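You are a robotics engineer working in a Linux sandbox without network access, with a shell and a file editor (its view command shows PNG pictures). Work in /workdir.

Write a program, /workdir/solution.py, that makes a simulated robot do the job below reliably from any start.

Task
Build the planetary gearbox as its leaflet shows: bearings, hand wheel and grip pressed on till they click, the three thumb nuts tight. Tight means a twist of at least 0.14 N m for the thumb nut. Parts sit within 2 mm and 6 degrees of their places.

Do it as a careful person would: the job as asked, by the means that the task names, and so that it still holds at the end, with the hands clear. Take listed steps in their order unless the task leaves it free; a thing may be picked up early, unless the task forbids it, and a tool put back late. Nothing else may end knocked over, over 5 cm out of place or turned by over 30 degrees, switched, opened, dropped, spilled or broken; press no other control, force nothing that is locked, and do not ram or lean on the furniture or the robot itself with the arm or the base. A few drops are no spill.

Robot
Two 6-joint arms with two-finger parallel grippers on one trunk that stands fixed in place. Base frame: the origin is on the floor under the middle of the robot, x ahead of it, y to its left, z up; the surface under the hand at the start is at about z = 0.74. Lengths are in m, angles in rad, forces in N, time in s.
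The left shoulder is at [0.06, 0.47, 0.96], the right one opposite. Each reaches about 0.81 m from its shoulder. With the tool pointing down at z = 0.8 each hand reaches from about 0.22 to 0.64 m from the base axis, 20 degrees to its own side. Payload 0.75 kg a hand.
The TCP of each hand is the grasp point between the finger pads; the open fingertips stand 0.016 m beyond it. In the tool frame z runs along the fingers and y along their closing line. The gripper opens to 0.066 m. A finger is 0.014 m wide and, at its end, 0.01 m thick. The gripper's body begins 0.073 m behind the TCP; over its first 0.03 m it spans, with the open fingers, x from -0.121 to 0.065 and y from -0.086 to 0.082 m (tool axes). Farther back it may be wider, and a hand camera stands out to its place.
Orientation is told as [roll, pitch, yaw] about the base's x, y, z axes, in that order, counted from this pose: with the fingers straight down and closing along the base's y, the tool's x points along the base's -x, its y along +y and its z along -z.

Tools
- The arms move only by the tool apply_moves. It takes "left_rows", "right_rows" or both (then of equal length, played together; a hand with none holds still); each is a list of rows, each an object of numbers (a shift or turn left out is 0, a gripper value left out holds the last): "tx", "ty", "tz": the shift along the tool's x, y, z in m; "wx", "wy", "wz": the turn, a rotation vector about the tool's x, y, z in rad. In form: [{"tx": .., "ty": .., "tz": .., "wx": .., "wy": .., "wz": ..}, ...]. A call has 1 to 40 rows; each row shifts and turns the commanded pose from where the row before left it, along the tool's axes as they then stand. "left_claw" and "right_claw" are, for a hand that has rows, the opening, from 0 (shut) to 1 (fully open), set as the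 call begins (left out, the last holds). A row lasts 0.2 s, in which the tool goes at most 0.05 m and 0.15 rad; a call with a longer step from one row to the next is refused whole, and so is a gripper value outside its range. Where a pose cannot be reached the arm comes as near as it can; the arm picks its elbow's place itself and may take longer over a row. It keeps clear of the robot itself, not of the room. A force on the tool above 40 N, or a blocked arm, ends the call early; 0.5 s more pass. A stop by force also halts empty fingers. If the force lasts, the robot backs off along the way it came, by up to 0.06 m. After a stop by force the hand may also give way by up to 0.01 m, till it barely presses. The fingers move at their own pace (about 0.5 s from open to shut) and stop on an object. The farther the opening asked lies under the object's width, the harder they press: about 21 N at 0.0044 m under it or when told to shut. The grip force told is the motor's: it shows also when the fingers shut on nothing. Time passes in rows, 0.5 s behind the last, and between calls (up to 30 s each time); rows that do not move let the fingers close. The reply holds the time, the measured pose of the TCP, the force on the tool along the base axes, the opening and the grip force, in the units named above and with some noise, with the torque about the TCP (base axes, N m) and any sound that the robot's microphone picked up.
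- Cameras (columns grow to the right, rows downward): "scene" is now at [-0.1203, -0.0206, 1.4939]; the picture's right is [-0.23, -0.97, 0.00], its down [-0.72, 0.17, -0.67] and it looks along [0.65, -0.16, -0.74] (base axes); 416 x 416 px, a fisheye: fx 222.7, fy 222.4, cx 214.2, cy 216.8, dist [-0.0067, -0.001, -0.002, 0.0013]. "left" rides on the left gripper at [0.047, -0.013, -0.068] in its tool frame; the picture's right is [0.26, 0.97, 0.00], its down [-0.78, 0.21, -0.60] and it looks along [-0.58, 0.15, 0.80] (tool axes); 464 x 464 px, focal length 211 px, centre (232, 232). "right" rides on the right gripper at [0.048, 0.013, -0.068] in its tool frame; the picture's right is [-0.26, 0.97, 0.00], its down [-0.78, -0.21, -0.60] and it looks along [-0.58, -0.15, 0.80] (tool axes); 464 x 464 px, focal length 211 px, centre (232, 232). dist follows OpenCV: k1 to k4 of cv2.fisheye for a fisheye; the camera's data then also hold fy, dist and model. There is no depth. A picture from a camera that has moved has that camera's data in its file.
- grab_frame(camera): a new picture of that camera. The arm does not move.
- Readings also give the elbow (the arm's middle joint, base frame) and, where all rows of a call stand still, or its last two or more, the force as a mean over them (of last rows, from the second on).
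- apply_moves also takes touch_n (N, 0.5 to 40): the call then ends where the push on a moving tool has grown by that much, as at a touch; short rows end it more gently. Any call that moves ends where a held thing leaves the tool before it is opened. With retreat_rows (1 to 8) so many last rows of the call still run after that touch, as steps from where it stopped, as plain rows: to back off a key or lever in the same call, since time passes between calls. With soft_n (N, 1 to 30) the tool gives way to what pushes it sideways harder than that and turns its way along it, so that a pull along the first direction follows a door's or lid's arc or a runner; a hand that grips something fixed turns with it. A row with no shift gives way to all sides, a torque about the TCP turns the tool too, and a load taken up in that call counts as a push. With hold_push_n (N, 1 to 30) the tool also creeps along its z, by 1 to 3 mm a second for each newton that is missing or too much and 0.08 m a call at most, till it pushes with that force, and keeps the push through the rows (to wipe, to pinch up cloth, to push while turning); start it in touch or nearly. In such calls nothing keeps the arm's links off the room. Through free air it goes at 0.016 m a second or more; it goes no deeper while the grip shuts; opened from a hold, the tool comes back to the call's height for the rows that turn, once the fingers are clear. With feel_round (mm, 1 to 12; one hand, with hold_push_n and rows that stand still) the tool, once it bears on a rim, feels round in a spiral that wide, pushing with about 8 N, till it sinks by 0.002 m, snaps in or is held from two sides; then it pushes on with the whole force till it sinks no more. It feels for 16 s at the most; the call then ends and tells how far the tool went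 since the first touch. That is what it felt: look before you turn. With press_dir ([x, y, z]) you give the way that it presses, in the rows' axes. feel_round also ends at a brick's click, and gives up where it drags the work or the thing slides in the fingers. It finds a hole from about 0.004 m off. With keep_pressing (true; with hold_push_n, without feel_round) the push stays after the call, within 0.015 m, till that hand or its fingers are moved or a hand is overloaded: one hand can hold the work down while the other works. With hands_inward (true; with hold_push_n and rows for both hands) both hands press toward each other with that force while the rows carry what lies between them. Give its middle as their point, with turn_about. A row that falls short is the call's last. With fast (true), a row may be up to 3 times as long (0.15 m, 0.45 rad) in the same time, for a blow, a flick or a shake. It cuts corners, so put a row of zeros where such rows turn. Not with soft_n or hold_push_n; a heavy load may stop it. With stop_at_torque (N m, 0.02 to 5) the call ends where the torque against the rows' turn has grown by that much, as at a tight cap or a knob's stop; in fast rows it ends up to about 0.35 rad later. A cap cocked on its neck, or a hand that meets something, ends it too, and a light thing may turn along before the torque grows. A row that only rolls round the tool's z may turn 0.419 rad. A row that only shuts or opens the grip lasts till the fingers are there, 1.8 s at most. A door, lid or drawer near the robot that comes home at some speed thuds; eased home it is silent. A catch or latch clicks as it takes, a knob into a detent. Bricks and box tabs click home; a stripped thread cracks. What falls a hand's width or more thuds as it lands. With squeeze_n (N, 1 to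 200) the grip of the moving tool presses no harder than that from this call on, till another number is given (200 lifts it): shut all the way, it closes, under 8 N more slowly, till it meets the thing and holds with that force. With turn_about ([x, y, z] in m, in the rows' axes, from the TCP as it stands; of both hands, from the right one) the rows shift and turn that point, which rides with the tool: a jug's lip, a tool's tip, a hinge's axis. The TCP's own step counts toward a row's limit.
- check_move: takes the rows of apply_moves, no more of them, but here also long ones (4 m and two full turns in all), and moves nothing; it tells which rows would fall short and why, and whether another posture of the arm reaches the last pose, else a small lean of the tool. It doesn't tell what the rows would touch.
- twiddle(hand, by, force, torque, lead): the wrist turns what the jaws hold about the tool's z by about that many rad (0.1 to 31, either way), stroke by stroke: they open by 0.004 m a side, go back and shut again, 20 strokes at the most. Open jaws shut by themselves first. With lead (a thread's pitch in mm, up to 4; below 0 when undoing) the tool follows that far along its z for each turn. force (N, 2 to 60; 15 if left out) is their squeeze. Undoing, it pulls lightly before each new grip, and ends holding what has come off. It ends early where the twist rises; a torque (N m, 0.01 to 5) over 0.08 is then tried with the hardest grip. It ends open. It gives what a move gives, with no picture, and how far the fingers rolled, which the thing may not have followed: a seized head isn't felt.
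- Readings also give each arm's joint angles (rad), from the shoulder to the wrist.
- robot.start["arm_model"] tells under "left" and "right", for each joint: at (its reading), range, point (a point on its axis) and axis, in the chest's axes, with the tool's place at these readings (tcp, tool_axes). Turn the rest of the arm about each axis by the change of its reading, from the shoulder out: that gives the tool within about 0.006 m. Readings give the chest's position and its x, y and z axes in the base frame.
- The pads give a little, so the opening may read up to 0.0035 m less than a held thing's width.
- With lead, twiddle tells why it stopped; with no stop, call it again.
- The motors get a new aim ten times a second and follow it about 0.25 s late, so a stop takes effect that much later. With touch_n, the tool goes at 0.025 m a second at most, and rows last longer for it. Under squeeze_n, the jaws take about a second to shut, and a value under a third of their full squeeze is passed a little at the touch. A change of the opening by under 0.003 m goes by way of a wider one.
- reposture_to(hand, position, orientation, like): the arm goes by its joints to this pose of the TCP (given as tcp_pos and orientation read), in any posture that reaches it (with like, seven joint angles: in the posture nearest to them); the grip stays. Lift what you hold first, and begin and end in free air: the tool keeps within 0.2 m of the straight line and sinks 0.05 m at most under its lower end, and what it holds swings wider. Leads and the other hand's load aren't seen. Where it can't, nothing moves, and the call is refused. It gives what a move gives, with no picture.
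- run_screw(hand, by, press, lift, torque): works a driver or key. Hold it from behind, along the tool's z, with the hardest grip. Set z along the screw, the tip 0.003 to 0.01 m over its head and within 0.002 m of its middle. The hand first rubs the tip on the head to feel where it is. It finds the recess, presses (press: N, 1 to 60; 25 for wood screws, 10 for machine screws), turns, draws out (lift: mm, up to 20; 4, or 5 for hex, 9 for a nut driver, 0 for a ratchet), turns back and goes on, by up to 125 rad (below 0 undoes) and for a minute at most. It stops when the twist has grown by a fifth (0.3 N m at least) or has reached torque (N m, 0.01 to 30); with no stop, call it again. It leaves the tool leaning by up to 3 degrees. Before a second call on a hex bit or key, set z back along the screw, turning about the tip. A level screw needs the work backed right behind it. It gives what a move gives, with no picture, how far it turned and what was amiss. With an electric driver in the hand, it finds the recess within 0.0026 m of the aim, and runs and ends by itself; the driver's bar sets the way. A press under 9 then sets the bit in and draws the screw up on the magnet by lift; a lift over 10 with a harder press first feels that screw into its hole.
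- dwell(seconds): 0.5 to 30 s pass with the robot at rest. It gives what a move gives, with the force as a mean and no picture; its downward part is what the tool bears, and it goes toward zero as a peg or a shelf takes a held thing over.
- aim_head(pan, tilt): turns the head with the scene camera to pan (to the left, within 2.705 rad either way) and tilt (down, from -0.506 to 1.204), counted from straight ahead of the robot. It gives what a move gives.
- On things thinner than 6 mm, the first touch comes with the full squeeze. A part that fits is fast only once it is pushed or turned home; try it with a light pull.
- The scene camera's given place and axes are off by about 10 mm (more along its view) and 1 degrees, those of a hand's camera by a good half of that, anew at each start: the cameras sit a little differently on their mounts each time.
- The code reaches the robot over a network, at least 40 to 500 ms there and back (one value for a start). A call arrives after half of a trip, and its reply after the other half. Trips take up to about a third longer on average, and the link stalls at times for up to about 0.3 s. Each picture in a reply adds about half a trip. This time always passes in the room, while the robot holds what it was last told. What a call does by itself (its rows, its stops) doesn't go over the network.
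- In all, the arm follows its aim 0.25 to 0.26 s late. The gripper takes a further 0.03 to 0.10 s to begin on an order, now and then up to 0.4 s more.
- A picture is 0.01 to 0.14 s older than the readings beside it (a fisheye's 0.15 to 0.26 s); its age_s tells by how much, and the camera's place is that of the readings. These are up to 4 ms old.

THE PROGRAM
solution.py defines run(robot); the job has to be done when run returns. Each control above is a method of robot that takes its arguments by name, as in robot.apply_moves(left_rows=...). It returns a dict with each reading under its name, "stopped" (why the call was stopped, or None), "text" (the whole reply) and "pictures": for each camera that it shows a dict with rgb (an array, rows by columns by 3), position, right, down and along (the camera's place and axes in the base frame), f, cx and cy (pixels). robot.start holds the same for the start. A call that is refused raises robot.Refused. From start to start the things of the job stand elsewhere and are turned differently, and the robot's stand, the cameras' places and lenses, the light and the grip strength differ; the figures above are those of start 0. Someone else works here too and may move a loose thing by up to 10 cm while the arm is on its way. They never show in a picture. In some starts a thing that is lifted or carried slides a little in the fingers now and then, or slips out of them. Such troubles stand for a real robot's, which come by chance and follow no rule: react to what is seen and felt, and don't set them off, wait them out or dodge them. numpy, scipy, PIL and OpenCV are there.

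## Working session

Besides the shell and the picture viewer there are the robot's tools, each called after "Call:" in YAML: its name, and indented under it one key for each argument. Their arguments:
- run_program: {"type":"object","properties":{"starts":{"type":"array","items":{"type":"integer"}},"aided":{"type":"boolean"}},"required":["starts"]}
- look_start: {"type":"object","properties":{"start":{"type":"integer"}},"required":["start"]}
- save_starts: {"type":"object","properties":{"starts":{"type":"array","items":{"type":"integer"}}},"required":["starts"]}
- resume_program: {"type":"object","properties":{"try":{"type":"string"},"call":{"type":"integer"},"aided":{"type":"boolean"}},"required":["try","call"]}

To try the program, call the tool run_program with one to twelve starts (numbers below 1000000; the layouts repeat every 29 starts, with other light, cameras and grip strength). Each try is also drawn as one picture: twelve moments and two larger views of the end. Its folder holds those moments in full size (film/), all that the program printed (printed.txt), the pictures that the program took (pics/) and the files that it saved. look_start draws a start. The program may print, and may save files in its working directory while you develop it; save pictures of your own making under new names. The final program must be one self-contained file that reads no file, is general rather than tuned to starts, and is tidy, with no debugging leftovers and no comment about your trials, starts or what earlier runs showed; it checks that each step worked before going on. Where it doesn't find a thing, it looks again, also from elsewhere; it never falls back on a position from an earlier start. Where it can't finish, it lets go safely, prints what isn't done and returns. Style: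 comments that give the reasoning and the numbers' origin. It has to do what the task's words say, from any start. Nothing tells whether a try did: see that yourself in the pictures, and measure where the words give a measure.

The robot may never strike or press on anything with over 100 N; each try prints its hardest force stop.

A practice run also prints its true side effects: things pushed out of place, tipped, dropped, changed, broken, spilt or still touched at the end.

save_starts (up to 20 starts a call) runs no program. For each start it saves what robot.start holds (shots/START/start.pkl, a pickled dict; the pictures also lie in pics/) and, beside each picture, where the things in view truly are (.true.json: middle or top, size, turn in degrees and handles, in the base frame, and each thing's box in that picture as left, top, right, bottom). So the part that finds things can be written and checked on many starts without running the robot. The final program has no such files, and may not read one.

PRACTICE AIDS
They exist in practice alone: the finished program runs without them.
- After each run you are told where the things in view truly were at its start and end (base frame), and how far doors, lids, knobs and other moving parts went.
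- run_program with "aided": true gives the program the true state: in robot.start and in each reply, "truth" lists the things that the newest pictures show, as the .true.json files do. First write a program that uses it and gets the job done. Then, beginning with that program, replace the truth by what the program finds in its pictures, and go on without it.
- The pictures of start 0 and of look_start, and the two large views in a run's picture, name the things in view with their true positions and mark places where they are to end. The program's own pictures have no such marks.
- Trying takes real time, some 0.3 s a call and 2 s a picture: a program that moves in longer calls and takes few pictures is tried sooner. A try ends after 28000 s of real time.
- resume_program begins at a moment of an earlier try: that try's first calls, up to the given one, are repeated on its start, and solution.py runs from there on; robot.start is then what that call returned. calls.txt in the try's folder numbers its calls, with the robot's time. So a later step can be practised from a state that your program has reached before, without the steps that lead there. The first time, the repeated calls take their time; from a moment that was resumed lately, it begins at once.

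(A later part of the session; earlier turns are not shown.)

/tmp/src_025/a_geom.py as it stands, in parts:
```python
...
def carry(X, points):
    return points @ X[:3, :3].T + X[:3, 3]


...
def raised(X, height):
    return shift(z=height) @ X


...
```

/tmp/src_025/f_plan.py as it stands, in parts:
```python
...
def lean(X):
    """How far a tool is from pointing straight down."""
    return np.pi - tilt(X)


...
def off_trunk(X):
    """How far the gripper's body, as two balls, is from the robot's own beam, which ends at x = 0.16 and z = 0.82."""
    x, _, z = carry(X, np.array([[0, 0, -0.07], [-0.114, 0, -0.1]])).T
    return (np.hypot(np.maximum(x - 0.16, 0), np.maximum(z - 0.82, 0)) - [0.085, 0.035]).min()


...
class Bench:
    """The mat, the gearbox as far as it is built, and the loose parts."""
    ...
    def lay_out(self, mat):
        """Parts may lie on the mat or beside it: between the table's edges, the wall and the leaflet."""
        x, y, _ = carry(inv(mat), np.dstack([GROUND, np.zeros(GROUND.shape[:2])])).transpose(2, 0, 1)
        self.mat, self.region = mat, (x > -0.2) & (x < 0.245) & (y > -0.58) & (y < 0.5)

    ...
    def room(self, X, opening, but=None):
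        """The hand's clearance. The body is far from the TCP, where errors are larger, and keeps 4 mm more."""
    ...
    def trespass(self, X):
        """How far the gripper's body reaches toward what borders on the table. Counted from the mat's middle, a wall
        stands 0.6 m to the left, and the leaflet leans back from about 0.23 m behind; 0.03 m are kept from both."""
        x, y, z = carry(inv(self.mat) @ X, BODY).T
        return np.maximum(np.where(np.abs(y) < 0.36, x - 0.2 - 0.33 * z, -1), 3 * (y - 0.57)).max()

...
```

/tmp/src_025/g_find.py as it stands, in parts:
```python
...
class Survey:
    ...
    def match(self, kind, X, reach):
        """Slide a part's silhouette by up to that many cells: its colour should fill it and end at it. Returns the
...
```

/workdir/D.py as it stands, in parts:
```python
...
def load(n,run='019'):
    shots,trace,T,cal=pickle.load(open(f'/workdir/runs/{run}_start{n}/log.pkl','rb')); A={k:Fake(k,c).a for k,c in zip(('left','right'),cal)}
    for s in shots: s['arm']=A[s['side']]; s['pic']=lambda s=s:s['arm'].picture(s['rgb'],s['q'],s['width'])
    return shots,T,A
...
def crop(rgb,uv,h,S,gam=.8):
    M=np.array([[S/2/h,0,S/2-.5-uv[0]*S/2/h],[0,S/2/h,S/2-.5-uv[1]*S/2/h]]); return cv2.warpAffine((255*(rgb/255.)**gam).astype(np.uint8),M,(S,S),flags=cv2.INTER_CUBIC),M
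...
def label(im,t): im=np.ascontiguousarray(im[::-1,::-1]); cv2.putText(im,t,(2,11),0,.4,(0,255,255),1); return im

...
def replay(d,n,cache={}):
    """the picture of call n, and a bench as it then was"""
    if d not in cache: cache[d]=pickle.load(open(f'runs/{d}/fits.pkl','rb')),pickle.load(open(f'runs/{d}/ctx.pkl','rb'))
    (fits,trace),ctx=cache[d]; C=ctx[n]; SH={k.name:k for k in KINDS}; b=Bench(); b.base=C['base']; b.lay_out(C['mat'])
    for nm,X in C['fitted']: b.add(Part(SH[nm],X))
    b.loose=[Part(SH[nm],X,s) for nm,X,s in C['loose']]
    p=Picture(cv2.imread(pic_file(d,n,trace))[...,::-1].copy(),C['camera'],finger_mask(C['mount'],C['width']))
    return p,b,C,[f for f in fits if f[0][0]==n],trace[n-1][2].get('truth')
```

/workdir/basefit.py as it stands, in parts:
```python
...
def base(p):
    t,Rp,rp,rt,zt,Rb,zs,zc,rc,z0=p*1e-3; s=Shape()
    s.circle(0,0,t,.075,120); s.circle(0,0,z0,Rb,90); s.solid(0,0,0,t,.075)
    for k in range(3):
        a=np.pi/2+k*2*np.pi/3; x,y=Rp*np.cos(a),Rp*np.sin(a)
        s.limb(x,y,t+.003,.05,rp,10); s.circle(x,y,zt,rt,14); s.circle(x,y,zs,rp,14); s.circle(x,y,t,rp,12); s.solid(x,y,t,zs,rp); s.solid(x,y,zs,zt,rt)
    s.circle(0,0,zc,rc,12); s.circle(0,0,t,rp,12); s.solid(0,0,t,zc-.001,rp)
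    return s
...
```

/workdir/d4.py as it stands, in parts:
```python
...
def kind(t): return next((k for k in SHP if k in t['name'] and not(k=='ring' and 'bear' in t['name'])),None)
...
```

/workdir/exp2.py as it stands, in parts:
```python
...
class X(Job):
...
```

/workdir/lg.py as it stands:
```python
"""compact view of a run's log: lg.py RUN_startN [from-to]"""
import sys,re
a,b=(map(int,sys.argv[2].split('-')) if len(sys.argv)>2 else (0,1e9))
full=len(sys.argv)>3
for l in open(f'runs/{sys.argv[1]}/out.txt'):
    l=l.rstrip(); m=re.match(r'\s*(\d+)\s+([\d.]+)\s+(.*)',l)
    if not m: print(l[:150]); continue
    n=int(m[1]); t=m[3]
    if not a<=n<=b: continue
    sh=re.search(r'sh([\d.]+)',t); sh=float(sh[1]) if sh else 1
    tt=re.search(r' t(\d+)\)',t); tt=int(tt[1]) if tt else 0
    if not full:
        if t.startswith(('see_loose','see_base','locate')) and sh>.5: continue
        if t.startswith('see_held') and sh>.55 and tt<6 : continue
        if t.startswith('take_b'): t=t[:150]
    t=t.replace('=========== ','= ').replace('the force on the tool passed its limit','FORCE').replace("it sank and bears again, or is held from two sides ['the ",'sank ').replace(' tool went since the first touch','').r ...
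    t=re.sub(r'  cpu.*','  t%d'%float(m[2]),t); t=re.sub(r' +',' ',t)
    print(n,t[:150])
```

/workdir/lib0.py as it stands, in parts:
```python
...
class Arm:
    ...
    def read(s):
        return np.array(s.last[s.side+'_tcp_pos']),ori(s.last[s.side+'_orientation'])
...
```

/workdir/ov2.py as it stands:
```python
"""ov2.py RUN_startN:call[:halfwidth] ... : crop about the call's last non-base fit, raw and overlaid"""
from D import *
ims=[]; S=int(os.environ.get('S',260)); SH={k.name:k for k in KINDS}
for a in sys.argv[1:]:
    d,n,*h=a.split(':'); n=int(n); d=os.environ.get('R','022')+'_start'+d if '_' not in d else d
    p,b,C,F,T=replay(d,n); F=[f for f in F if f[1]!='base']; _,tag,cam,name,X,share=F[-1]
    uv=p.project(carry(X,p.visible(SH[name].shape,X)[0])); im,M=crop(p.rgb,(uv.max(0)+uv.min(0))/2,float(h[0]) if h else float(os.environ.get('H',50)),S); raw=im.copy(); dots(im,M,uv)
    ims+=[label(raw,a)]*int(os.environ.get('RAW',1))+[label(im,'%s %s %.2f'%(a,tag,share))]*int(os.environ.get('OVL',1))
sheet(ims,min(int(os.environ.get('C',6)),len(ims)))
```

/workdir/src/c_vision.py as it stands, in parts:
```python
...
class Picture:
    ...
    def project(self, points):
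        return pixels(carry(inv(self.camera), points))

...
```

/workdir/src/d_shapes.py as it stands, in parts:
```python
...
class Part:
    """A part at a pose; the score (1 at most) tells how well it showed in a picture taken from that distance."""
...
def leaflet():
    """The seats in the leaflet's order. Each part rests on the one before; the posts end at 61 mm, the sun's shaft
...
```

```bash
cd /workdir && cat src/b_arm.py
```

```text
# ---------------------------------------------------------------- the arms

FULL_OPENING = 0.066
SIGHT = np.array([0.0, -0.41, 0.912])  # a camera's ray to the middle of what its fingers leave free
ROW_SHIFT, ROW_TURN, ROWS = 0.045, 0.135, 40  # a tenth under the robot's limits for a row; rows in a call


def reading(reply, side):
    X = np.eye(4)
    X[:3, :3] = Rotation.from_euler("xyz", reply[side + "_orientation"]).as_matrix()
    X[:3, 3] = reply[side + "_tcp_pos"]
    return X @ DOWN


def camera_pose(data):
    X = np.eye(4)
    X[:3, :3] = Rotation.from_matrix(np.c_[data["right"], data["down"], data["along"]]).as_matrix()
    X[:3, 3] = data["position"]
    return X


class Mishap(Exception):
    """Something did not go as planned; the step is begun again from a fresh look."""


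class Link:
    """The robot, with its newest readings at hand."""

    def __init__(self, robot):
        self.robot, self.reply, self.clicks = robot, robot.start, 0

    def call(self, name, **arguments):
        try:
            reply = getattr(self.robot, name)(**arguments)
        except self.robot.Refused as refusal:
            raise Mishap(f"{name} was refused: {refusal}") from refusal
        if "left_tcp_pos" in reply:
            self.reply = reply
        heard = [line for line in reply["text"].splitlines() if line.startswith("heard")]
        self.clicks += any("snap" in line or "click" in line for line in heard)
        return reply


class Arm(Chain):
    """One arm. Poses handed to it are true ones; its encoders read each joint off by a constant and a sag."""

    def __init__(self, link, side):
        super().__init__(side)
        self.link, self.side = link, side
        self.offsets, self.sag = np.zeros(6), np.zeros(2)
        self.mount = self.given_mount = inv(reading(link.reply, side)) @ camera_pose(link.reply["pictures"][side])
        self.trend = np.zeros(6)  # the way that each joint last moved
        self.restart()

    @property
    def joints(self):
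        return self.inverse(reading(self.link.reply, self.side))

    @property
    def tool(self):
        return self.actual(self.joints)

    @property
    def width(self):
        return self.link.reply[self.side + "_grip_width"]

    @property
    def push(self):
        """How hard the hand seems to press down; the joints' friction adds 4 to 6 N while it sinks."""
        return self.link.reply[self.side + "_ft_force"][2]

    def error(self, q):
        return self.offsets + np.r_[0, self.sag * self.load(q), 0, 0, 0]

    def actual(self, q):
        return self.forward(q + self.error(q))

    def aim(self, X):
        q = self.inverse(X, 0.18)
        return q - self.error(q - self.offsets)

    def reaches(self, X, margin=0.25):
        """The margin is the elbow's least bend: a nearly stretched arm cannot correct its reach."""
        if np.linalg.norm(X[:3, 3] - X[:3, 2] * WRIST_TO_TCP - self.shoulder) > 0.606:
            return False
        q = self.inverse(X) - self.offsets
        return q[2] > 0.2 + margin and q[4] > 0.25 and (q > JOINT_LOW).all() and (q < JOINT_HIGH).all()

    def works(self, X):
        """Whether the hand can come down to X from above."""
        return self.reaches(X) and self.reaches(raised(X, 0.06), 0.2)

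    def drag(self, q):
        """How far the command leads the joints while they move as they last did (measured in free moves)."""
        lever = self.load(q)[0] - 0.3
        friction = np.array([3.5, 17 + 35 * lever, 9, 4, 6, 5]) * self.trend
        return (friction + [0, -8 - 45 * lever, 0, 0, 0, 0]) * 0.001 + self.lag

    def rows(self, path, pace=1.0):
        """Rows that take the joints through these angles; one that turns back first crosses its friction."""
        rows = []
        for q in path:
            before, self.trend = self.trend, np.clip(self.trend + (q - self.goal) / 0.002, -1, 1)
            if np.abs(self.trend - before)[:3].max() > 0.9:
                rows += self.steps(self.goal + self.drag(self.goal), 1.0)
            rows += self.steps(q + self.drag(q), pace)
            self.goal = q
        return rows

    def steps(self, q, pace):
        """Rows that take the command to these angles, straight in the joints."""
        start, n, excess = self.inverse(self.command), 0, 2
        while excess > 1:
            n = max(n + 1, int(n * excess))
            poses = [self.command] + [self.forward(start + (q - start) * (k + 1) / n) for k in range(n)]
            steps = np.array([gap(inv(A) @ B, np.eye(4)) for A, B in zip(poses, poses[1:])])
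            excess = np.max(np.linalg.norm(steps.reshape(-1, 2, 3), axis=2) / [ROW_TURN, ROW_SHIFT]) / pace
        self.command = poses[-1]
        return [dict(zip(("wx", "wy", "wz", "tx", "ty", "tz"), map(float, step))) for step in steps]

    def restart(self):
        self.goal, self.command = self.joints, reading(self.link.reply, self.side)
        self.lag, self.short, self.landings = np.zeros(6), np.zeros(6), 0
        self.bias = 2 * MM * UP  # a hand that is shaken mostly sinks

    def play(self, rows, opening=None, **options):
        if opening is not None:
            options[self.side + "_claw"] = float(np.clip(opening / FULL_OPENING, 0, 1))
        for first in range(0, len(rows), ROWS):
            reply = self.link.call("apply_moves", **{self.side + "_rows": rows[first:first + ROWS]}, **options)
            if reply["stopped"]:
                break
        if reply["stopped"] or "out of reach" in reply["text"]:
            self.restart()
        elif "hold_push_n" in options:  # the command has crept along the push and is left level with the tool
            way = reading(reply, self.side)[:3, :3] @ options["press_dir"]
            now = reading(reply, self.side)
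            self.command = shift(*way * (way @ (now - self.command)[:3, 3])) @ self.command
            goal = self.forward(self.goal)
            self.goal = self.inverse(shift(*way * (way @ (now - goal)[:3, 3])) @ goal)
        return reply

    def follow(self, poses, pace=1.0, **options):
        return self.play(self.rows([self.aim(X) for X in poses], pace), **options)

    def glide(self, poses, **options):
        """Follow poses through free air; returns why the hand was stopped, or None. With the arm nearly stretched,
        the joints' friction alone can read as 40 N, so a stop there is taken up again more slowly."""
        for pace in (1, 0.4, 0.2):
            stopped = self.follow(poses, pace, **options)["stopped"]
            if "force" not in (stopped or "") or self.joints[2] > 0.95:
                break
            poses = poses[np.argmin([np.linalg.norm(gap(X, self.tool) * ([0.2] * 3 + [1] * 3)) for X in poses]):]
        return stopped

    def move(self, poses, **options):
        stopped = self.glide(poses, **options)
        if stopped:
            raise Mishap(f"the {self.side} arm was stopped: {stopped}")

    def grip(self, opening, rows=1, **options):
        return self.play([{"tx": 0.0}] * rows, opening, **options)

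    def sync(self):
        """Make the command known again; only in free air."""
        q = self.goal + self.drag(self.goal)
        X = self.forward(q)
        self.link.call("reposture_to", hand=self.side, position=X[:3, 3].tolist(), like=np.insert(q, 2, 0).tolist(),
                       orientation=Rotation.from_matrix((X @ DOWN)[:3, :3]).as_euler("xyz").tolist())
        self.command, self.landings = X, 0

    def snap(self):
        return self.link.call("grab_frame", camera=self.side)["pictures"][self.side]["rgb"]

    def picture(self, rgb, q, width):
        return Picture(rgb, self.actual(q) @ self.mount, finger_mask(self.mount, width))

    def look(self):
        return self.picture(self.snap(), self.joints, self.width)

    def view(self, point, distance, swing=0.0, pitch=0.0, roll=0.0):
        """The steepest tool pose, from that pitch on, whose camera has the point at that distance."""
        for pitch in np.arange(pitch, 1.1, 0.05):
            X = hand_pose(point, heading(point - self.shoulder) + swing, pitch) @ turn(2, roll)
            X = shift(*(point - carry(X @ self.mount, SIGHT * distance))) @ X
            if self.reaches(X, 0.35):
                break
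        return X

    def rise(self, height):
        start, n = self.tool, int(np.ceil(height / 0.02))
        return self.glide([raised(start, height * (k + 1) / n) for k in range(n)])

    def travel(self, X, height, opening=None):
        """Rise to the travel height, cross over and come down to X."""
        start = self.actual(self.goal)
        up = [raised(start, rise) for rise in np.arange(0.03, height - start[2, 3] + 0.029, 0.03)]
        a, b = self.aim(([start] + up)[-1]), self.aim(raised(X, max(0.0, height - X[2, 3])))
        n = int(np.abs(b - a).max() / 0.4) + 1
        across = [self.actual(a + (b - a) * (k + 1) / n) for k in range(n)]
        self.move(up + [raised(Y, max(0.0, height - Y[2, 3])) for Y in across])
        self.sync()
        down = [raised(X, rise) for rise in np.arange(0, height - X[2, 3], 0.04)[::-1]]
        if down or opening is not None:
            self.move(down or [X], opening=opening)

    def arrive(self, X, tolerance=0.65 * MM, tries=4, rise=0.024):
        """Come down to X until it is met sideways.

        Friction leaves each joint short of its aim, by much the same whenever it comes the same way. So the
        hand always comes from above, with the joints that a descent hardly moves coming from one side, and
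        the mean of what was missing is added to the next try's aim."""
        above, aside = self.aim(raised(X, rise)) - self.aim(X), np.array([0.008, 0, -0.008, 0.015, 0, 0.015])
        for _ in range(tries):
            goal = self.aim(raised(X, 3 * MM * (not self.landings)))  # the first landing may come out too low
            path = [goal + above * (1 - t) + aside * max(0, 1 - 1.5 * t) for t in np.arange(7) / 6]
            self.lag = self.lag + self.short / min(self.landings + 0.25, 3) * bool(self.landings)
            self.move([self.actual(q) for q in path])
            self.short, self.landings = goal - self.joints, self.landings + 1
            miss = gap(X, self.tool)
            if np.hypot(*miss[3:5]) < tolerance and np.linalg.norm(miss[:3]) < 0.015 and -0.007 < miss[5] < 0.004:
                break

    def sink(self, height, stride=6 * MM):
        """Command one move straight down to that height. The arm is soft: it presses with about 1 N for each mm
        that it is held short."""
        way, start = self.tool[2, 3] - height, self.actual(self.goal)
        n = int(np.ceil(way / stride))
        if n > 0:
            self.follow([raised(start, -way * (k + 1) / n) for k in range(n)])
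        return self.tool[2, 3] - height

    def lower(self, height):
        """Go on down to that height, making up once for what friction holds back."""
        if self.sink(height) > 1 * MM:
            self.sink(height)
        return self.tool[2, 3] - height

    def press(self, force, turns=(0.0,) * 5, about=None, **options):
        """Push straight down with that force, and meanwhile turn, row by row, about the vertical through a point."""
        start = self.tool
        way = (inv(self.forward(self.aim(start))) @ self.forward(self.aim(raised(start, -0.01))))[:3, 3] / 0.01
        if about is not None:
            options["turn_about"] = carry(inv(start), about).tolist()
        rows = [dict(zip(("wx", "wy", "wz"), map(float, -start[2, :3] * angle))) for angle in turns]
        return self.play(rows, hold_push_n=force, press_dir=(way / np.linalg.norm(way)).tolist(), **options)

    def poise(self, X, angle):
        """Roll the wrist to that angle with the TCP at X; True if it ends near enough to take a nut. A hand that
        is shaken creeps to where it is aimed, so it gets no lead against friction, but half of each miss."""
        for swings in ([], [angle + 1.5], [angle + 1.5]):
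            self.goal = np.r_[self.aim(shift(*self.bias) @ X)[:5], self.goal[5]]
            self.trend, self.lag = np.zeros(6), np.zeros(6)
            self.play(self.steps(self.goal + self.drag(self.goal), 1.0))
            for swing in swings + [angle]:
                self.roll(swing)
            miss = (X - self.tool)[:3, 3]
            self.bias = np.clip(self.bias + miss / 2, -8 * MM, 10 * MM)
            off = np.linalg.norm(miss / [2.5 * MM, 2.5 * MM, 4 * MM])
            if not 1 < off < 2.5:
                break
        return off < 1.6

    def roll(self, angle):
        """Turn the wrist alone, clockwise from above, to that angle. Returns the twist that then resists it."""
        by = angle - self.sense * self.goal[5]
        n = int(abs(by) / 0.4) + 1
        self.command, self.goal = self.command @ turn(2, by), self.goal + np.eye(6)[5] * self.sense * by
        return -np.dot(self.play([{"wz": float(by / n)}] * n)[self.side + "_ft_torque"], self.tool[:3, 2])


def hand_pose(point, yaw, pitch=0.0):
    """The tool at a point, closing level; it looks out along yaw and leans back from it by pitch."""
    return shift(*point) @ turn(2, yaw) @ turn(1, -pitch) @ DOWN
```

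```bash
cd /workdir && ls runs/025_start23 runs/025_start23/film && python3 - <<'E'
import cv2,numpy as np,glob
ims=[]
for n in (23,24,26,63):
    f=sorted(glob.glob(f'/workdir/runs/025_start{n}/film/*'))[-1]; im=cv2.imread(f); print(f,im.shape); ims.append(im)
E
```

```text
runs/025_start23:
calls.txt
ctx.pkl
film
film.png
fits.pkl
out.txt
pics
printed.txt
solution.py
start.pkl

runs/025_start23/film:
00_0s.png
01_49s.png
02_89s.png
03_180s.png
04_286s.png
05_459s.png
06_631s.png
07_864s.png
08_1069s.png
09_1323s.png
10_1549s.png
11_1872s.png
/workdir/runs/025_start23/film/11_1872s.png (400, 640, 3)
/workdir/runs/025_start24/film/11_2131s.png (400, 640, 3)
/workdir/runs/025_start26/film/11_1874s.png (400, 640, 3)
/workdir/runs/025_start63/film/11_2186s.png (400, 640, 3)
```

```bash
cd /workdir && grep -n "!" runs/025_start73/out.txt | cut -c1-200 | head -20; python3 lg.py 025_start73 1160-1330 | cut -c1-170 | head -120
```

```text
53: 179  321.3   ! row 11 (left hand): the force on the tool passed its limit at 43 N (the readings are from  []
54: 180  324.1   ! row 10 (left hand): the force on the tool passed its limit at 49 N (the readings are from  []
55: 181  326.6   ! row 9 (left hand): the force on the tool passed its limit at 44 N (the readings are from a []
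65: 201  367.9   ! row 12 (left hand): the force on the tool passed its limit at 49 N (the readings are from  []
66: 202  370.7   ! row 10 (left hand): the force on the tool passed its limit at 47 N (the readings are from  []
67: 203  373.3   ! row 9 (left hand): the force on the tool passed its limit at 50 N (the readings are from a []
118: 331  588.0   !  ['heard: snap']
140: 380  681.7   ! row 3 (left hand): it sank and bears again, or is held from two sides ['the left tool went since the first touch: [-0.0011, 0.0006, -0.0125]']
144: 398  711.2   !  ['heard: snap']
159: 446  790.5   !  ['heard: snap']
262: 738 1306.9   !  ['heard: snap']
360:1153 2052.1   !  ['heard: snap']
398:1315 2323.8   !  ['heard: snap']
1162 sight [ 0.3 -0.5 0.4] t0.8 y-143 sh0.71
1162 build = grip t2066
1166 plan left lean0.85 z19.0 cpu3.3
1170 see_loose [296.1 434.7 754.1] t89 sh0.49
1173 see_loose [294.2 445.9 753.9] t87 sh0.43
1179 see_loose [292. 467.5 752.8] t83 sh0.44
the fingers' opening does not fit the grip
1184 recover
1195 plan left lean0.85 z19.0 cpu3.3
1199 see_loose [299.5 536.9 754.6] t88 sh0.47
1201 see_loose [301.8 527.2 754.4] t89 sh0.38
1203 see_loose [300.8 520.4 754.8] t87 sh0.38
1206 see_loose [300.1 518.1 755.3] t88 sh0.48
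the fingers' opening does not fit the grip
1212 recover
1227 search
1291 plan left lean0.20 z16.2
1309 sight [0.1 0.2 1.3] t3.3 y-141 sh0.83
1312 line_up [-0.5 0. 19.3] lean0.14 q2 1.60
1314 passes True gate12 [-0.6 0.3 5.2] F-0.2
1315 ! ['heard: snap']
1321 sight [-0.1 0.8 1.4] t0.5 y-3 sh0.75
1324 end cpu 125 wall 2791
```

```bash
cd /workdir && python3 - <<'E'
from D import *
ims=[]
for n in (23,24,26,63,20,73):
    d=f'025_start{n}'; fits,trace=pickle.load(open(f'runs/{d}/fits.pkl','rb')); k=[f for f in fits if f[1]=='sight'][-1][0][0]
    p,b,C,F,T=replay(d,k); im,M=crop(p.rgb,p.project(carry(b.base,UP*.07)),130,330); ims.append(label(im,d))
top=np.hstack([cv2.resize(cv2.imread(sorted(glob.glob(f'/workdir/runs/025_start{n}/film/*'))[-1])[...,::-1],(495,310)) for n in (23,24,26,63)])
cv2.imwrite('v/a.png',np.vstack([top,np.hstack(ims)])[...,::-1])
E
sed -n 44,75p runs/025_start73/out.txt | cut -c1-160; grep -A12 -i "side effect" runs/025_start73/printed.txt | head
```

```text
 159  279.4   see_loose > [516.4  -9.1 752.7] t0 sh0.76 
 162  285.5   see_loose > [516.2  -9.4 750.9] t0 sh0.72 
 166  291.1   see_held > [-0.6  0.1 18.8] t2.3 f42.5 sh0.78 w40.7  
 170  302.5   see_held > [-0.6  0.2 18.8] t0.3 f96.1 sh0.75  
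 174  311.6   see_held > [-2.8  0.1 17.7] t0.7 f72.1 sh0.79  
 176  315.0   see_held > [-2.8  0.1 17.8] t0.7 f70.5 sh0.74  
 176  315.0   line_up > [-1.  -0.5 58.5] lean0.44 q2 1.51 
 178  317.7   see_held > [-2.7  0.1 17.7] t0.9 f54.0 sh0.73  
 178  317.7   passes > True gate49 [ 0.6 -0.  41.8] F+1.0 
 179  321.3   ! row 11 (left hand): the force on the tool passed its limit at 43 N (the readings are from  []
 180  324.1   ! row 10 (left hand): the force on the tool passed its limit at 49 N (the readings are from  []
 181  326.6   ! row 9 (left hand): the force on the tool passed its limit at 44 N (the readings are from a []
 183  331.0   see_held > [-2.6 -0.1 17.4] t4.3 f29.0 sh0.57  
 183  331.0   passes > False gate14 [ 0.8 -0.5 16.5] F+0.8 
 186  334.5   see_held > [-2.6  0.2 17.6] t2.0 f80.5 sh0.75  
 191  346.3   see_held > [-2.7  0.1 17.6] t0.3 f68.2 sh0.82  
 196  358.3   see_held > [-2.7  0.1 17.6] t0.2 f69.5 sh0.76  
 198  361.7   see_held > [-2.7  0.1 17.5] t0.6 f69.3 sh0.76  
 198  361.7   line_up > [-0.4  0.7 56.7] lean0.44 q2 1.52 
 200  364.1   see_held > [-2.8  0.1 17.5] t0.6 f56.9 sh0.76  
 200  364.1   passes > True gate49 [-0.1  1.  44.5] F-1.1 
 201  367.9   ! row 12 (left hand): the force on the tool passed its limit at 49 N (the readings are from  []
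 202  370.7   ! row 10 (left hand): the force on the tool passed its limit at 47 N (the readings are from  []
 203  373.3   ! row 9 (left hand): the force on the tool passed its limit at 50 N (the readings are from a []
 205  377.7   see_held > [-2.6  0.1 17.4] t3.8 f49.0 sh0.80  
 205  377.7   passes > False gate14 [ 1.1 -0.9 36.7] F+3.3 
 208  381.0   see_held > [-2.7  0.1 17.5] t3.8 f76.9 sh0.75  
 212  390.3   see_held > [-2.8  0.2 17.7] t0.3 f67.5 sh0.71  
 215  396.6   see_held > [-2.9  0.2 17.9] t0.3 f70.0 sh0.74  
 215  396.6   line_up > [-0.3 -0.1 57.1] lean0.44 q2 1.49 
 217  399.1   see_held > [-2.8  0.2 17.9] t0.9 f55.7 sh0.74  
 217  399.1   passes > True gate49 [-0.4  1.  43.2] F+0.9 
```

View /workdir/v/a.png

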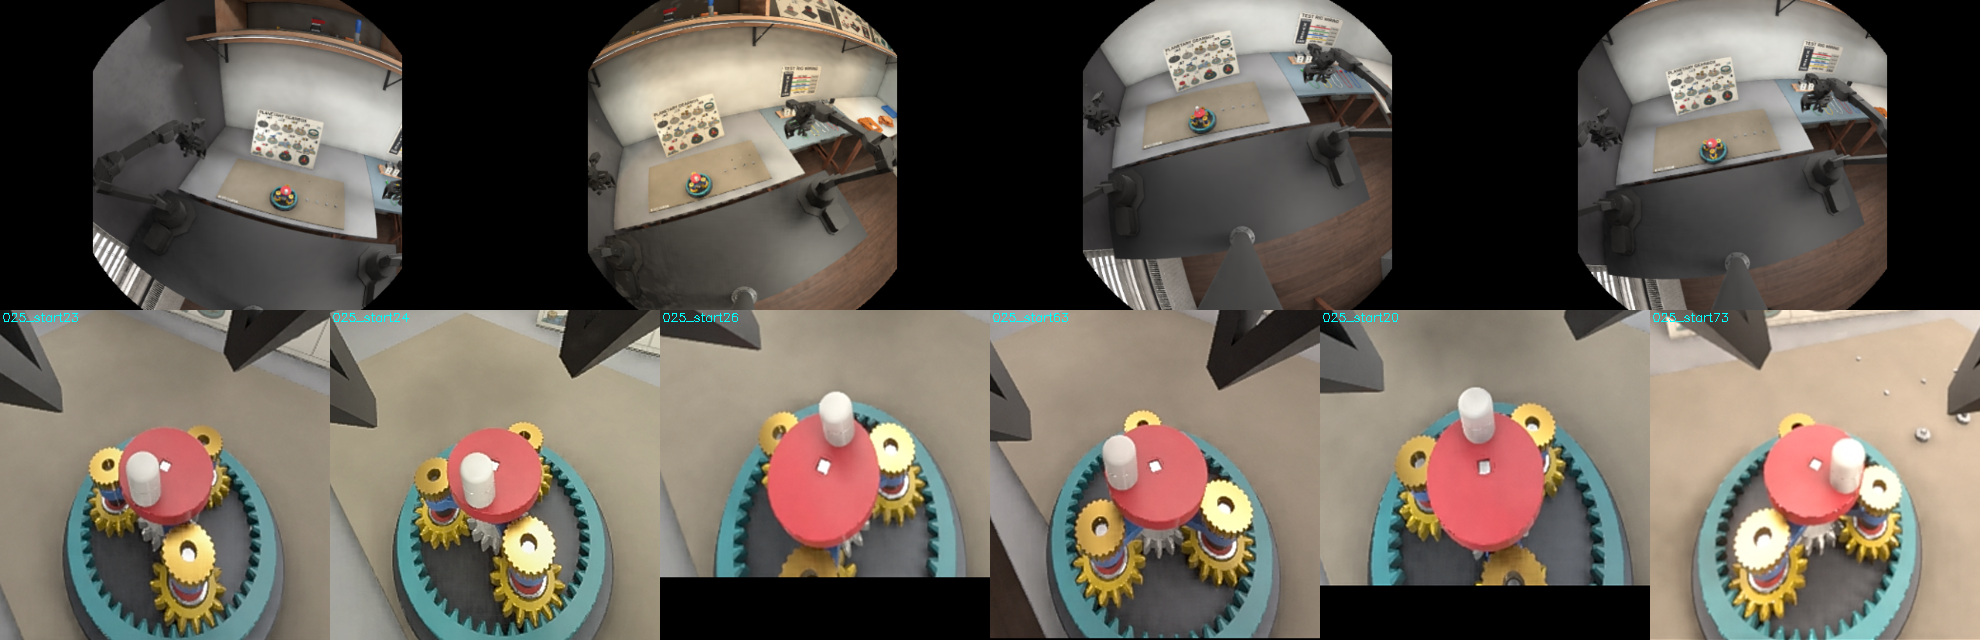

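```bash
cd /workdir && cat tt.py; python3 tt.py 025_start73 left 176-183 | cut -c1-220; sed -n 1,12p runs/025_start73/out.txt | cut -c1-200; sed -n 30,44p runs/025_start73/out.txt | cut -c1-200;  sed -n 76,92p runs/025_start73/out.txt | cut -c1-200; python3 - <<'E'
from D import *
for n in (176,178,183,200,205):
    p,b,C,F,T=replay('025_start73',n); X=C['tool']; print(n,X[:3,3].round(3),X[:3,2].round(2),X[:3,0].round(2),'trunk',round(off_trunk(X),3),'room',round(b.room(X,.04),4),'tres',round(b.trespass(X),3),b.base[:2,3].round(3))
E
```

```text
import pickle,sys,numpy as np
np.set_printoptions(precision=3,suppress=True,linewidth=220)
fits,tr=pickle.load(open(f'runs/{sys.argv[1]}/fits.pkl','rb')); side=sys.argv[2]
for a in sys.argv[3:]:
    lo,hi=(list(map(int,a.split('-')))*2)[:2]
    for n in range(lo,hi+1):
        name,k,r=tr[n-1]
        if name=='grab_frame': continue
        q=r.get(side+'_joint angles')
        print(n,name[:8],r.get('time'),{a:b for a,b in k.items() if a not in('position','orientation','like','press_dir')},np.array(r[side+'_tcp_pos'])*1e3,np.array(r[side+'_orientation']),'F',r[side+'_ft_force'],'T',r[side+'_ft_torque'],'w',r[side+'_grip_width'],np.array(q)[[0,1,3,4,5,6]] if q else '',(r['stopped'] or '')[:30])
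177 apply_mo 317.7 {} [372.4 237.8 820.5] [-0.011  0.468 -0.489] F [3.1, -3.3, 5.9] T [0.18, 0.28, 0.05] w 0.0405 [0.607 0.644 1.51  0.063 1.452 0.098] 
179 apply_mo 321.3 {} [372.9 237.8 817.2] [-0.026  0.463 -0.51 ] F [0.5, 0.4, 1.7] T [-0.46, -0.32, 0.05] w 0.0405 [0.604 0.648 1.513 0.068 1.438 0.075] stopped in row 11 (left hand):
180 apply_mo 324.1 {} [373.  238.  816.5] [-0.049  0.457 -0.531] F [-0.5, 0.5, 2.1] T [-0.46, -0.29, 0.09] w 0.0405 [0.599 0.646 1.518 0.079 1.431 0.049] stopped in row 10 (left hand):
181 apply_mo 326.6 {} [373.1 237.8 816. ] [-0.07   0.454 -0.545] F [0.0, 0.3, 3.4] T [-0.5, -0.29, 0.11] w 0.0405 [0.592 0.646 1.522 0.091 1.426 0.028] stopped in row 9 (left hand): 
182 apply_mo 331.0 {'hold_push_n': 4, 'turn_about': [-0.016639033436156442, 0.002476422432642178, 0.052248139800623705]} [373.  238.1 795.1] [-0.066  0.45  -0.539] F [-10.1, 6.3, 5.7] T [0.18, 0.29, 0.04] w 0.0405 [0.592
  69  105.7  take_bearings > base [391.8 202. ] -0, 29 loose: sun :59,40 plan:86,81,81 ball:93,90,83,80,61,49,38 ring:88 spac:95,92,89,69,65,40,40 carr:94 thum:95,92,61 hand:94 grip:63,53,51,49 cpu24.
  69  105.7  drawing > [0. 0. 0.] 
  69  105.7  draw_base > [391.8 202. ] -0 
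  69  105.7  build =========== sun gear  cpu 26 rss 194 wall 196
  73  135.9   locate > [294.3 538.4 751.4] t0 sh0.85 sc0.61  
  73  135.9   plan > left lean0.00 z65.4 
  77  141.7   see_loose > [294.2 538.4 752.1] t0 sh0.87 
  80  147.9   see_loose > [294.4 538.1 751.1] t0 sh0.82 
  83  154.1   see_loose > [294.5 538.3 751.1] t0 sh0.79 
  87  159.2   see_held > [ 2.3 -0.4 63.3] t0.6 f41.2 sh0.89 w6.5  
  91  165.4   see_held > [ 2.5 -0.3 62.9] t0.3 f49.6 sh0.84  
  94  171.6   see_held > [ 2.5 -0.3 62.9] t0.3 f29.1 sh0.89  
 131  227.4   see_held > [-0.4  0.5 17.3] t0.3 f80.6 sh0.79  
 136  239.6   see_held > [-0.1  0.4 17. ] t0.8 f69.6 sh0.85  
 138  243.1   see_held > [-0.2  0.4 17.1] t0.3 f70.2 sh0.84  
 138  243.1   line_up > [-0.1 -0.3 57.3] lean0.06 q2 1.56 
 140  245.5   see_held > [-0.1  0.4 17.1] t0.6 f56.4 sh0.84  
 140  245.5   passes > True gate49 [ 0.2  0.5 43.2] F+0.5 
 142  249.3   see_held > [ 0.2  0.3 16.6] t0.5 f22.1 sh0.68  
 142  249.3   passes > True gate14 [-0.2  0.7  9.9] F+0.1 
 144  251.3   see_held > [ 0.6  0.3 16.3] t1.2 f14.8 sh0.60  
 144  251.3   passes > True gate8 [-0.6  0.7  2.8] F+0.6 
 151  261.3   sight > [-0.7  0.7  1.1] t1.5 y0 sh0.90  
 151  261.3  build =========== planet gear  cpu 31 rss 194 wall 364
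 155  267.4   locate > [515.5  -8.  751.4] t0 sh0.91 sc0.86  
 155  267.4   plan > left lean0.40 z22.4 
 159  279.4   see_loose > [516.4  -9.1 752.7] t0 sh0.76 
 219  403.0   see_held > [-2.9  0.  16.8] t3.2 f21.9 sh0.57  
 219  403.0   passes > True gate14 [0.2 0.8 9.7] F+1.2 
 221  405.0   see_held > [-2.9  0.  16.8] t3.2 f13.9 sh0.56  
 221  405.0   passes > True gate8 [-0.   0.6  1.7] F+2.6 
 228  415.8   sight > [-0.9  1.1  0.7] t2.5 y-0 sh0.88  
 228  415.8  build =========== planet gear  cpu 38 rss 194 wall 558
 232  422.5   locate > [609.1   2.4 747.4] t22 sh0.77 sc0.79  
 232  422.5   plan > left lean0.85 z19.0 
 236  429.9   see_loose > [607.6   2.8 750.1] t23 sh0.81 
 239  436.1   see_loose > [607.9   7.1 748.7] t24 sh0.72 
 242  442.1   see_loose > [610.6   9.4 747.8] t23 sh0.54 
 244  445.2   see_loose > [610.7   5.8 748.2] t22 sh0.77 
 250  456.5   see_held > [12.1 -0.8 14.6] t16.7 f36.1 sh0.89 w40.7  
 250  456.5   set_down 
 254  466.6    see_held > [12.2 -0.4 20.2] t18.1 f31.9 sh0.75  
 262  480.7   locate > [354.5  33.2 751.1] t0 sh0.89 sc0.81  
 262  480.7   plan > left lean0.00 z21.1 
176 [0.38 0.23 0.84] [-0.38  0.19 -0.91] [-0.8   0.43  0.42] trunk 0.17 room 0.0125 tres -0.141 [0.39 0.2 ]
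178 [0.38 0.23 0.82] [-0.38  0.19 -0.91] [-0.8   0.43  0.42] trunk 0.167 room 0.0039 tres -0.134 [0.39 0.2 ]
183 [0.38 0.23 0.79] [-0.38  0.15 -0.91] [-0.78  0.47  0.4 ] trunk 0.162 room -0.0003 tres -0.124 [0.39 0.2 ]
200 [0.38 0.23 0.82] [-0.4   0.12 -0.91] [-0.86  0.29  0.42] trunk 0.169 room 0.006 tres -0.139 [0.39 0.2 ]
205 [0.38 0.23 0.81] [-0.4   0.07 -0.92] [-0.85  0.34  0.4 ] trunk 0.168 room 0.0008 tres -0.133 [0.39 0.2 ]
```

```bash
cd /workdir && cat > t_rm.py <<'E'
"""clearance at the release pose for each line_up"""
from D import *
import re,sys,collections
R=collections.defaultdict(list)
for f in sorted(sum((glob.glob(f'runs/{r}_start*/out.txt') for r in sys.argv[1:]),[])):
    d=f.split('/')[1]; L=open(f).read().split('\n'); ctx=pickle.load(open(f'runs/{d}/ctx.pkl','rb')); SH={k.name:k for k in KINDS}; seats=leaflet()
    for i,l in enumerate(L):
        m=re.match(r'\s*(\d+)\s+\S+\s+line_up > \[(.*?)\] lean(\S+)',l)
        if not m or int(m[1]) not in ctx: continue
        C=ctx[int(m[1])]; b=Bench(); b.base=C['base']; b.lay_out(C['mat'])
        for nm,X in C['fitted']: b.add(Part(SH[nm],X))
        seat=seats[len(b.fitted)]; z=float(m[2].split()[2])*1e-3
        X=raised(C['tool'],seat.release-z); nxt=[x for x in L[i+1:i+12] if 'passes >' in x or 'line_up' in x]; bad=False
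        for x in nxt:
            if 'line_up' in x: break
            bad|='False' in x
        R[seat.kind.name+('*' if not seat.pose[:2,3].any() else '')].append((round(b.room(X,seat.kind.width+SLACK)*1e3,1),round(b.room(X,seat.kind.width)*1e3,1),float(m[3]),bad,d[1:3]+'_'+d[9:]+':'+m[1]))
for k,v in R.items():
    v.sort(); print(k,len(v),'median',v[len(v)//2][0],'bad',sum(x[3] for x in v),[x for x in v[:5]])
E
python3 t_rm.py 024 025 | cut -c1-330
```

```text
sun gear* 24 median 11.3 bad 2 [(np.float64(9.8), np.float64(16.5), 0.28, False, '24_35:102'), (np.float64(9.9), np.float64(16.4), 0.0, False, '24_48:106'), (np.float64(10.0), np.float64(13.7), 0.36, False, '25_28:91'), (np.float64(10.4), np.float64(17.3), 0.0, False, '25_27:91'), (np.float64(10.7), np.float64(16.8), 0.0, False,
planet gear 77 median 1.2 bad 11 [(np.float64(-4.3), np.float64(-3.5), 0.48, True, '25_20:153'), (np.float64(-3.7), np.float64(-2.9), 0.46, False, '25_20:169'), (np.float64(-2.3), np.float64(0.0), 0.44, False, '25_73:215'), (np.float64(-1.7), np.float64(-2.8), 0.49, False, '25_62:205'), (np.float64(-1.6), np.float64(-1.1), 0.44,
ball bearing 113 median 1.1 bad 46 [(np.float64(-2.3), np.float64(-0.5), 0.48, False, '24_48:280'), (np.float64(-1.8), np.float64(-2.0), 0.17, False, '25_73:429'), (np.float64(-1.7), np.float64(-1.7), 0.55, False, '25_27:361'), (np.float64(-1.6), np.float64(-1.6), 0.55, True, '25_27:353'), (np.float64(-1.4), np.float64(-1.5), 0.
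ring gear* 38 median 4.6 bad 16 [(np.float64(1.9), np.float64(1.9), 0.02, False, '24_30:403'), (np.float64(2.1), np.float64(2.3), 0.04, True, '25_26:428'), (np.float64(2.7), np.float64(2.8), 0.05, False, '24_35:441'), (np.float64(2.8), np.float64(2.8), 0.09, False, '25_26:434'), (np.float64(2.9), np.float64(2.9), 0.04, False, '2
spacer 80 median 3.0 bad 14 [(np.float64(0.1), np.float64(-1.6), 0.01, False, '25_26:534'), (np.float64(0.1), np.float64(0.9), 0.49, False, '24_33:540'), (np.float64(0.6), np.float64(1.4), 0.48, False, '24_48:539'), (np.float64(1.0), np.float64(-0.4), 0.03, False, '25_73:556'), (np.float64(1.3), np.float64(0.5), 0.48, False, '24
carrier* 37 median 8.5 bad 15 [(np.float64(7.6), np.float64(2.0), 0.4, False, '24_48:668'), (np.float64(7.6), np.float64(2.9), 0.19, False, '25_23:612'), (np.float64(8.0), np.float64(3.4), 0.39, False, '25_20:648'), (np.float64(8.1), np.float64(2.8), 0.4, True, '24_48:644'), (np.float64(8.1), np.float64(3.3), 0.39, True, '25_22:
ball bearing* 21 median 1.2 bad 0 [(np.float64(-0.7), np.float64(-1.6), 0.08, False, '24_43:877'), (np.float64(-0.4), np.float64(-1.1), 0.05, False, '25_20:686'), (np.float64(-0.3), np.float64(-0.9), 0.07, False, '24_66:634'), (np.float64(0.1), np.float64(-0.1), 0.02, False, '25_63:620'), (np.float64(0.3), np.float64(-2.1), 0.39
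thumb nut 63 median 7.9 bad 0 [(np.float64(3.8), np.float64(3.7), 0.11, False, '24_43:1205'), (np.float64(4.9), np.float64(-0.1), 0.02, False, '25_73:788'), (np.float64(5.3), np.float64(0.8), 0.19, False, '25_24:969'), (np.float64(5.5), np.float64(1.1), 0.02, False, '25_21:901'), (np.float64(5.5), np.float64(1.5), 0.02, False, '
spacer* 19 median 1.3 bad 0 [(np.float64(0.6), np.float64(2.5), 0.19, False, '25_23:1095'), (np.float64(0.7), np.float64(3.0), 0.42, False, '24_48:1043'), (np.float64(0.8), np.float64(0.9), 0.4, False, '25_27:1034'), (np.float64(0.8), np.float64(1.2), 0.04, False, '24_43:1353'), (np.float64(0.9), np.float64(2.7), 0.3, False, '24
hand wheel* 19 median 7.3 bad 0 [(np.float64(6.1), np.float64(6.1), 0.39, False, '25_63:1064'), (np.float64(6.7), np.float64(6.7), 0.17, False, '25_25:1114'), (np.float64(6.8), np.float64(6.7), 0.01, False, '24_35:1182'), (np.float64(6.8), np.float64(6.9), 0.02, False, '25_28:1107'), (np.float64(6.9), np.float64(6.8), 0.02, Fals
grip* 20 median 11.0 bad 1 [(np.float64(8.9), np.float64(4.0), 0.4, False, '24_48:1128'), (np.float64(9.1), np.float64(4.5), 0.38, True, '25_27:1106'), (np.float64(9.5), np.float64(4.4), 0.39, False, '24_35:1219'), (np.float64(9.6), np.float64(4.7), 0.38, False, '25_27:1113'), (np.float64(10.1), np.float64(4.2), 0.01, False, '24
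```

```bash
cd /workdir && R=025 H=110 S=240 C=7 python3 ov2.py 73:1166 73:1170 73:1173 73:1176 73:1179 73:1191 73:1195 73:1199 73:1201 73:1203 73:1206 73:1219 73:1223 73:1227 2>&1 | tail -3; sed -n '/^1162.*build/,/^1227/p' runs/025_start73/out.txt | cut -c1-120
```

```text
1162 2066.1  build =========== grip  cpu 107 rss 230 wall 2592
1166 2071.9   locate > [296.5 429.  755.2] t90 sh0.77 sc0.63  
1166 2071.9   plan > left lean0.85 z19.0 cpu3.3
1170 2083.8   see_loose > [296.1 434.7 754.1] t89 sh0.49 
1173 2089.6   see_loose > [294.2 445.9 753.9] t87 sh0.43 
1176 2095.6   see_loose > [293.4 458.6 753.9] t84 sh0.51 
1179 2101.5   see_loose > [292.  467.5 752.8] t83 sh0.44 
the fingers' opening does not fit the grip
1184 2109.4   recover 
1191 2122.2   locate > [295.7 474.6 757.5] t90 sh0.79 sc0.47  
1195 2127.5   locate > [295.5 537.2 759.3] t90 sh0.67 sc0.65  
1195 2127.5   plan > left lean0.85 z19.0 cpu3.3
1199 2138.9   see_loose > [299.5 536.9 754.6] t88 sh0.47 
1201 2142.2   see_loose > [301.8 527.2 754.4] t89 sh0.38 
1203 2145.6   see_loose > [300.8 520.4 754.8] t87 sh0.38 
1206 2151.7   see_loose > [300.1 518.1 755.3] t88 sh0.48 
the fingers' opening does not fit the grip
1212 2162.6   recover 
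1219 2175.2   locate > [296.5 527.3 756. ] t90 sh0.69 sc0.65  
1223 2180.3   locate > [295.9 441.5 756. ] t90 sh0.77 sc0.58  
1227 2187.2   locate > [628.3 310.9 740.3] t1 sh0.69 sc0.55  
```

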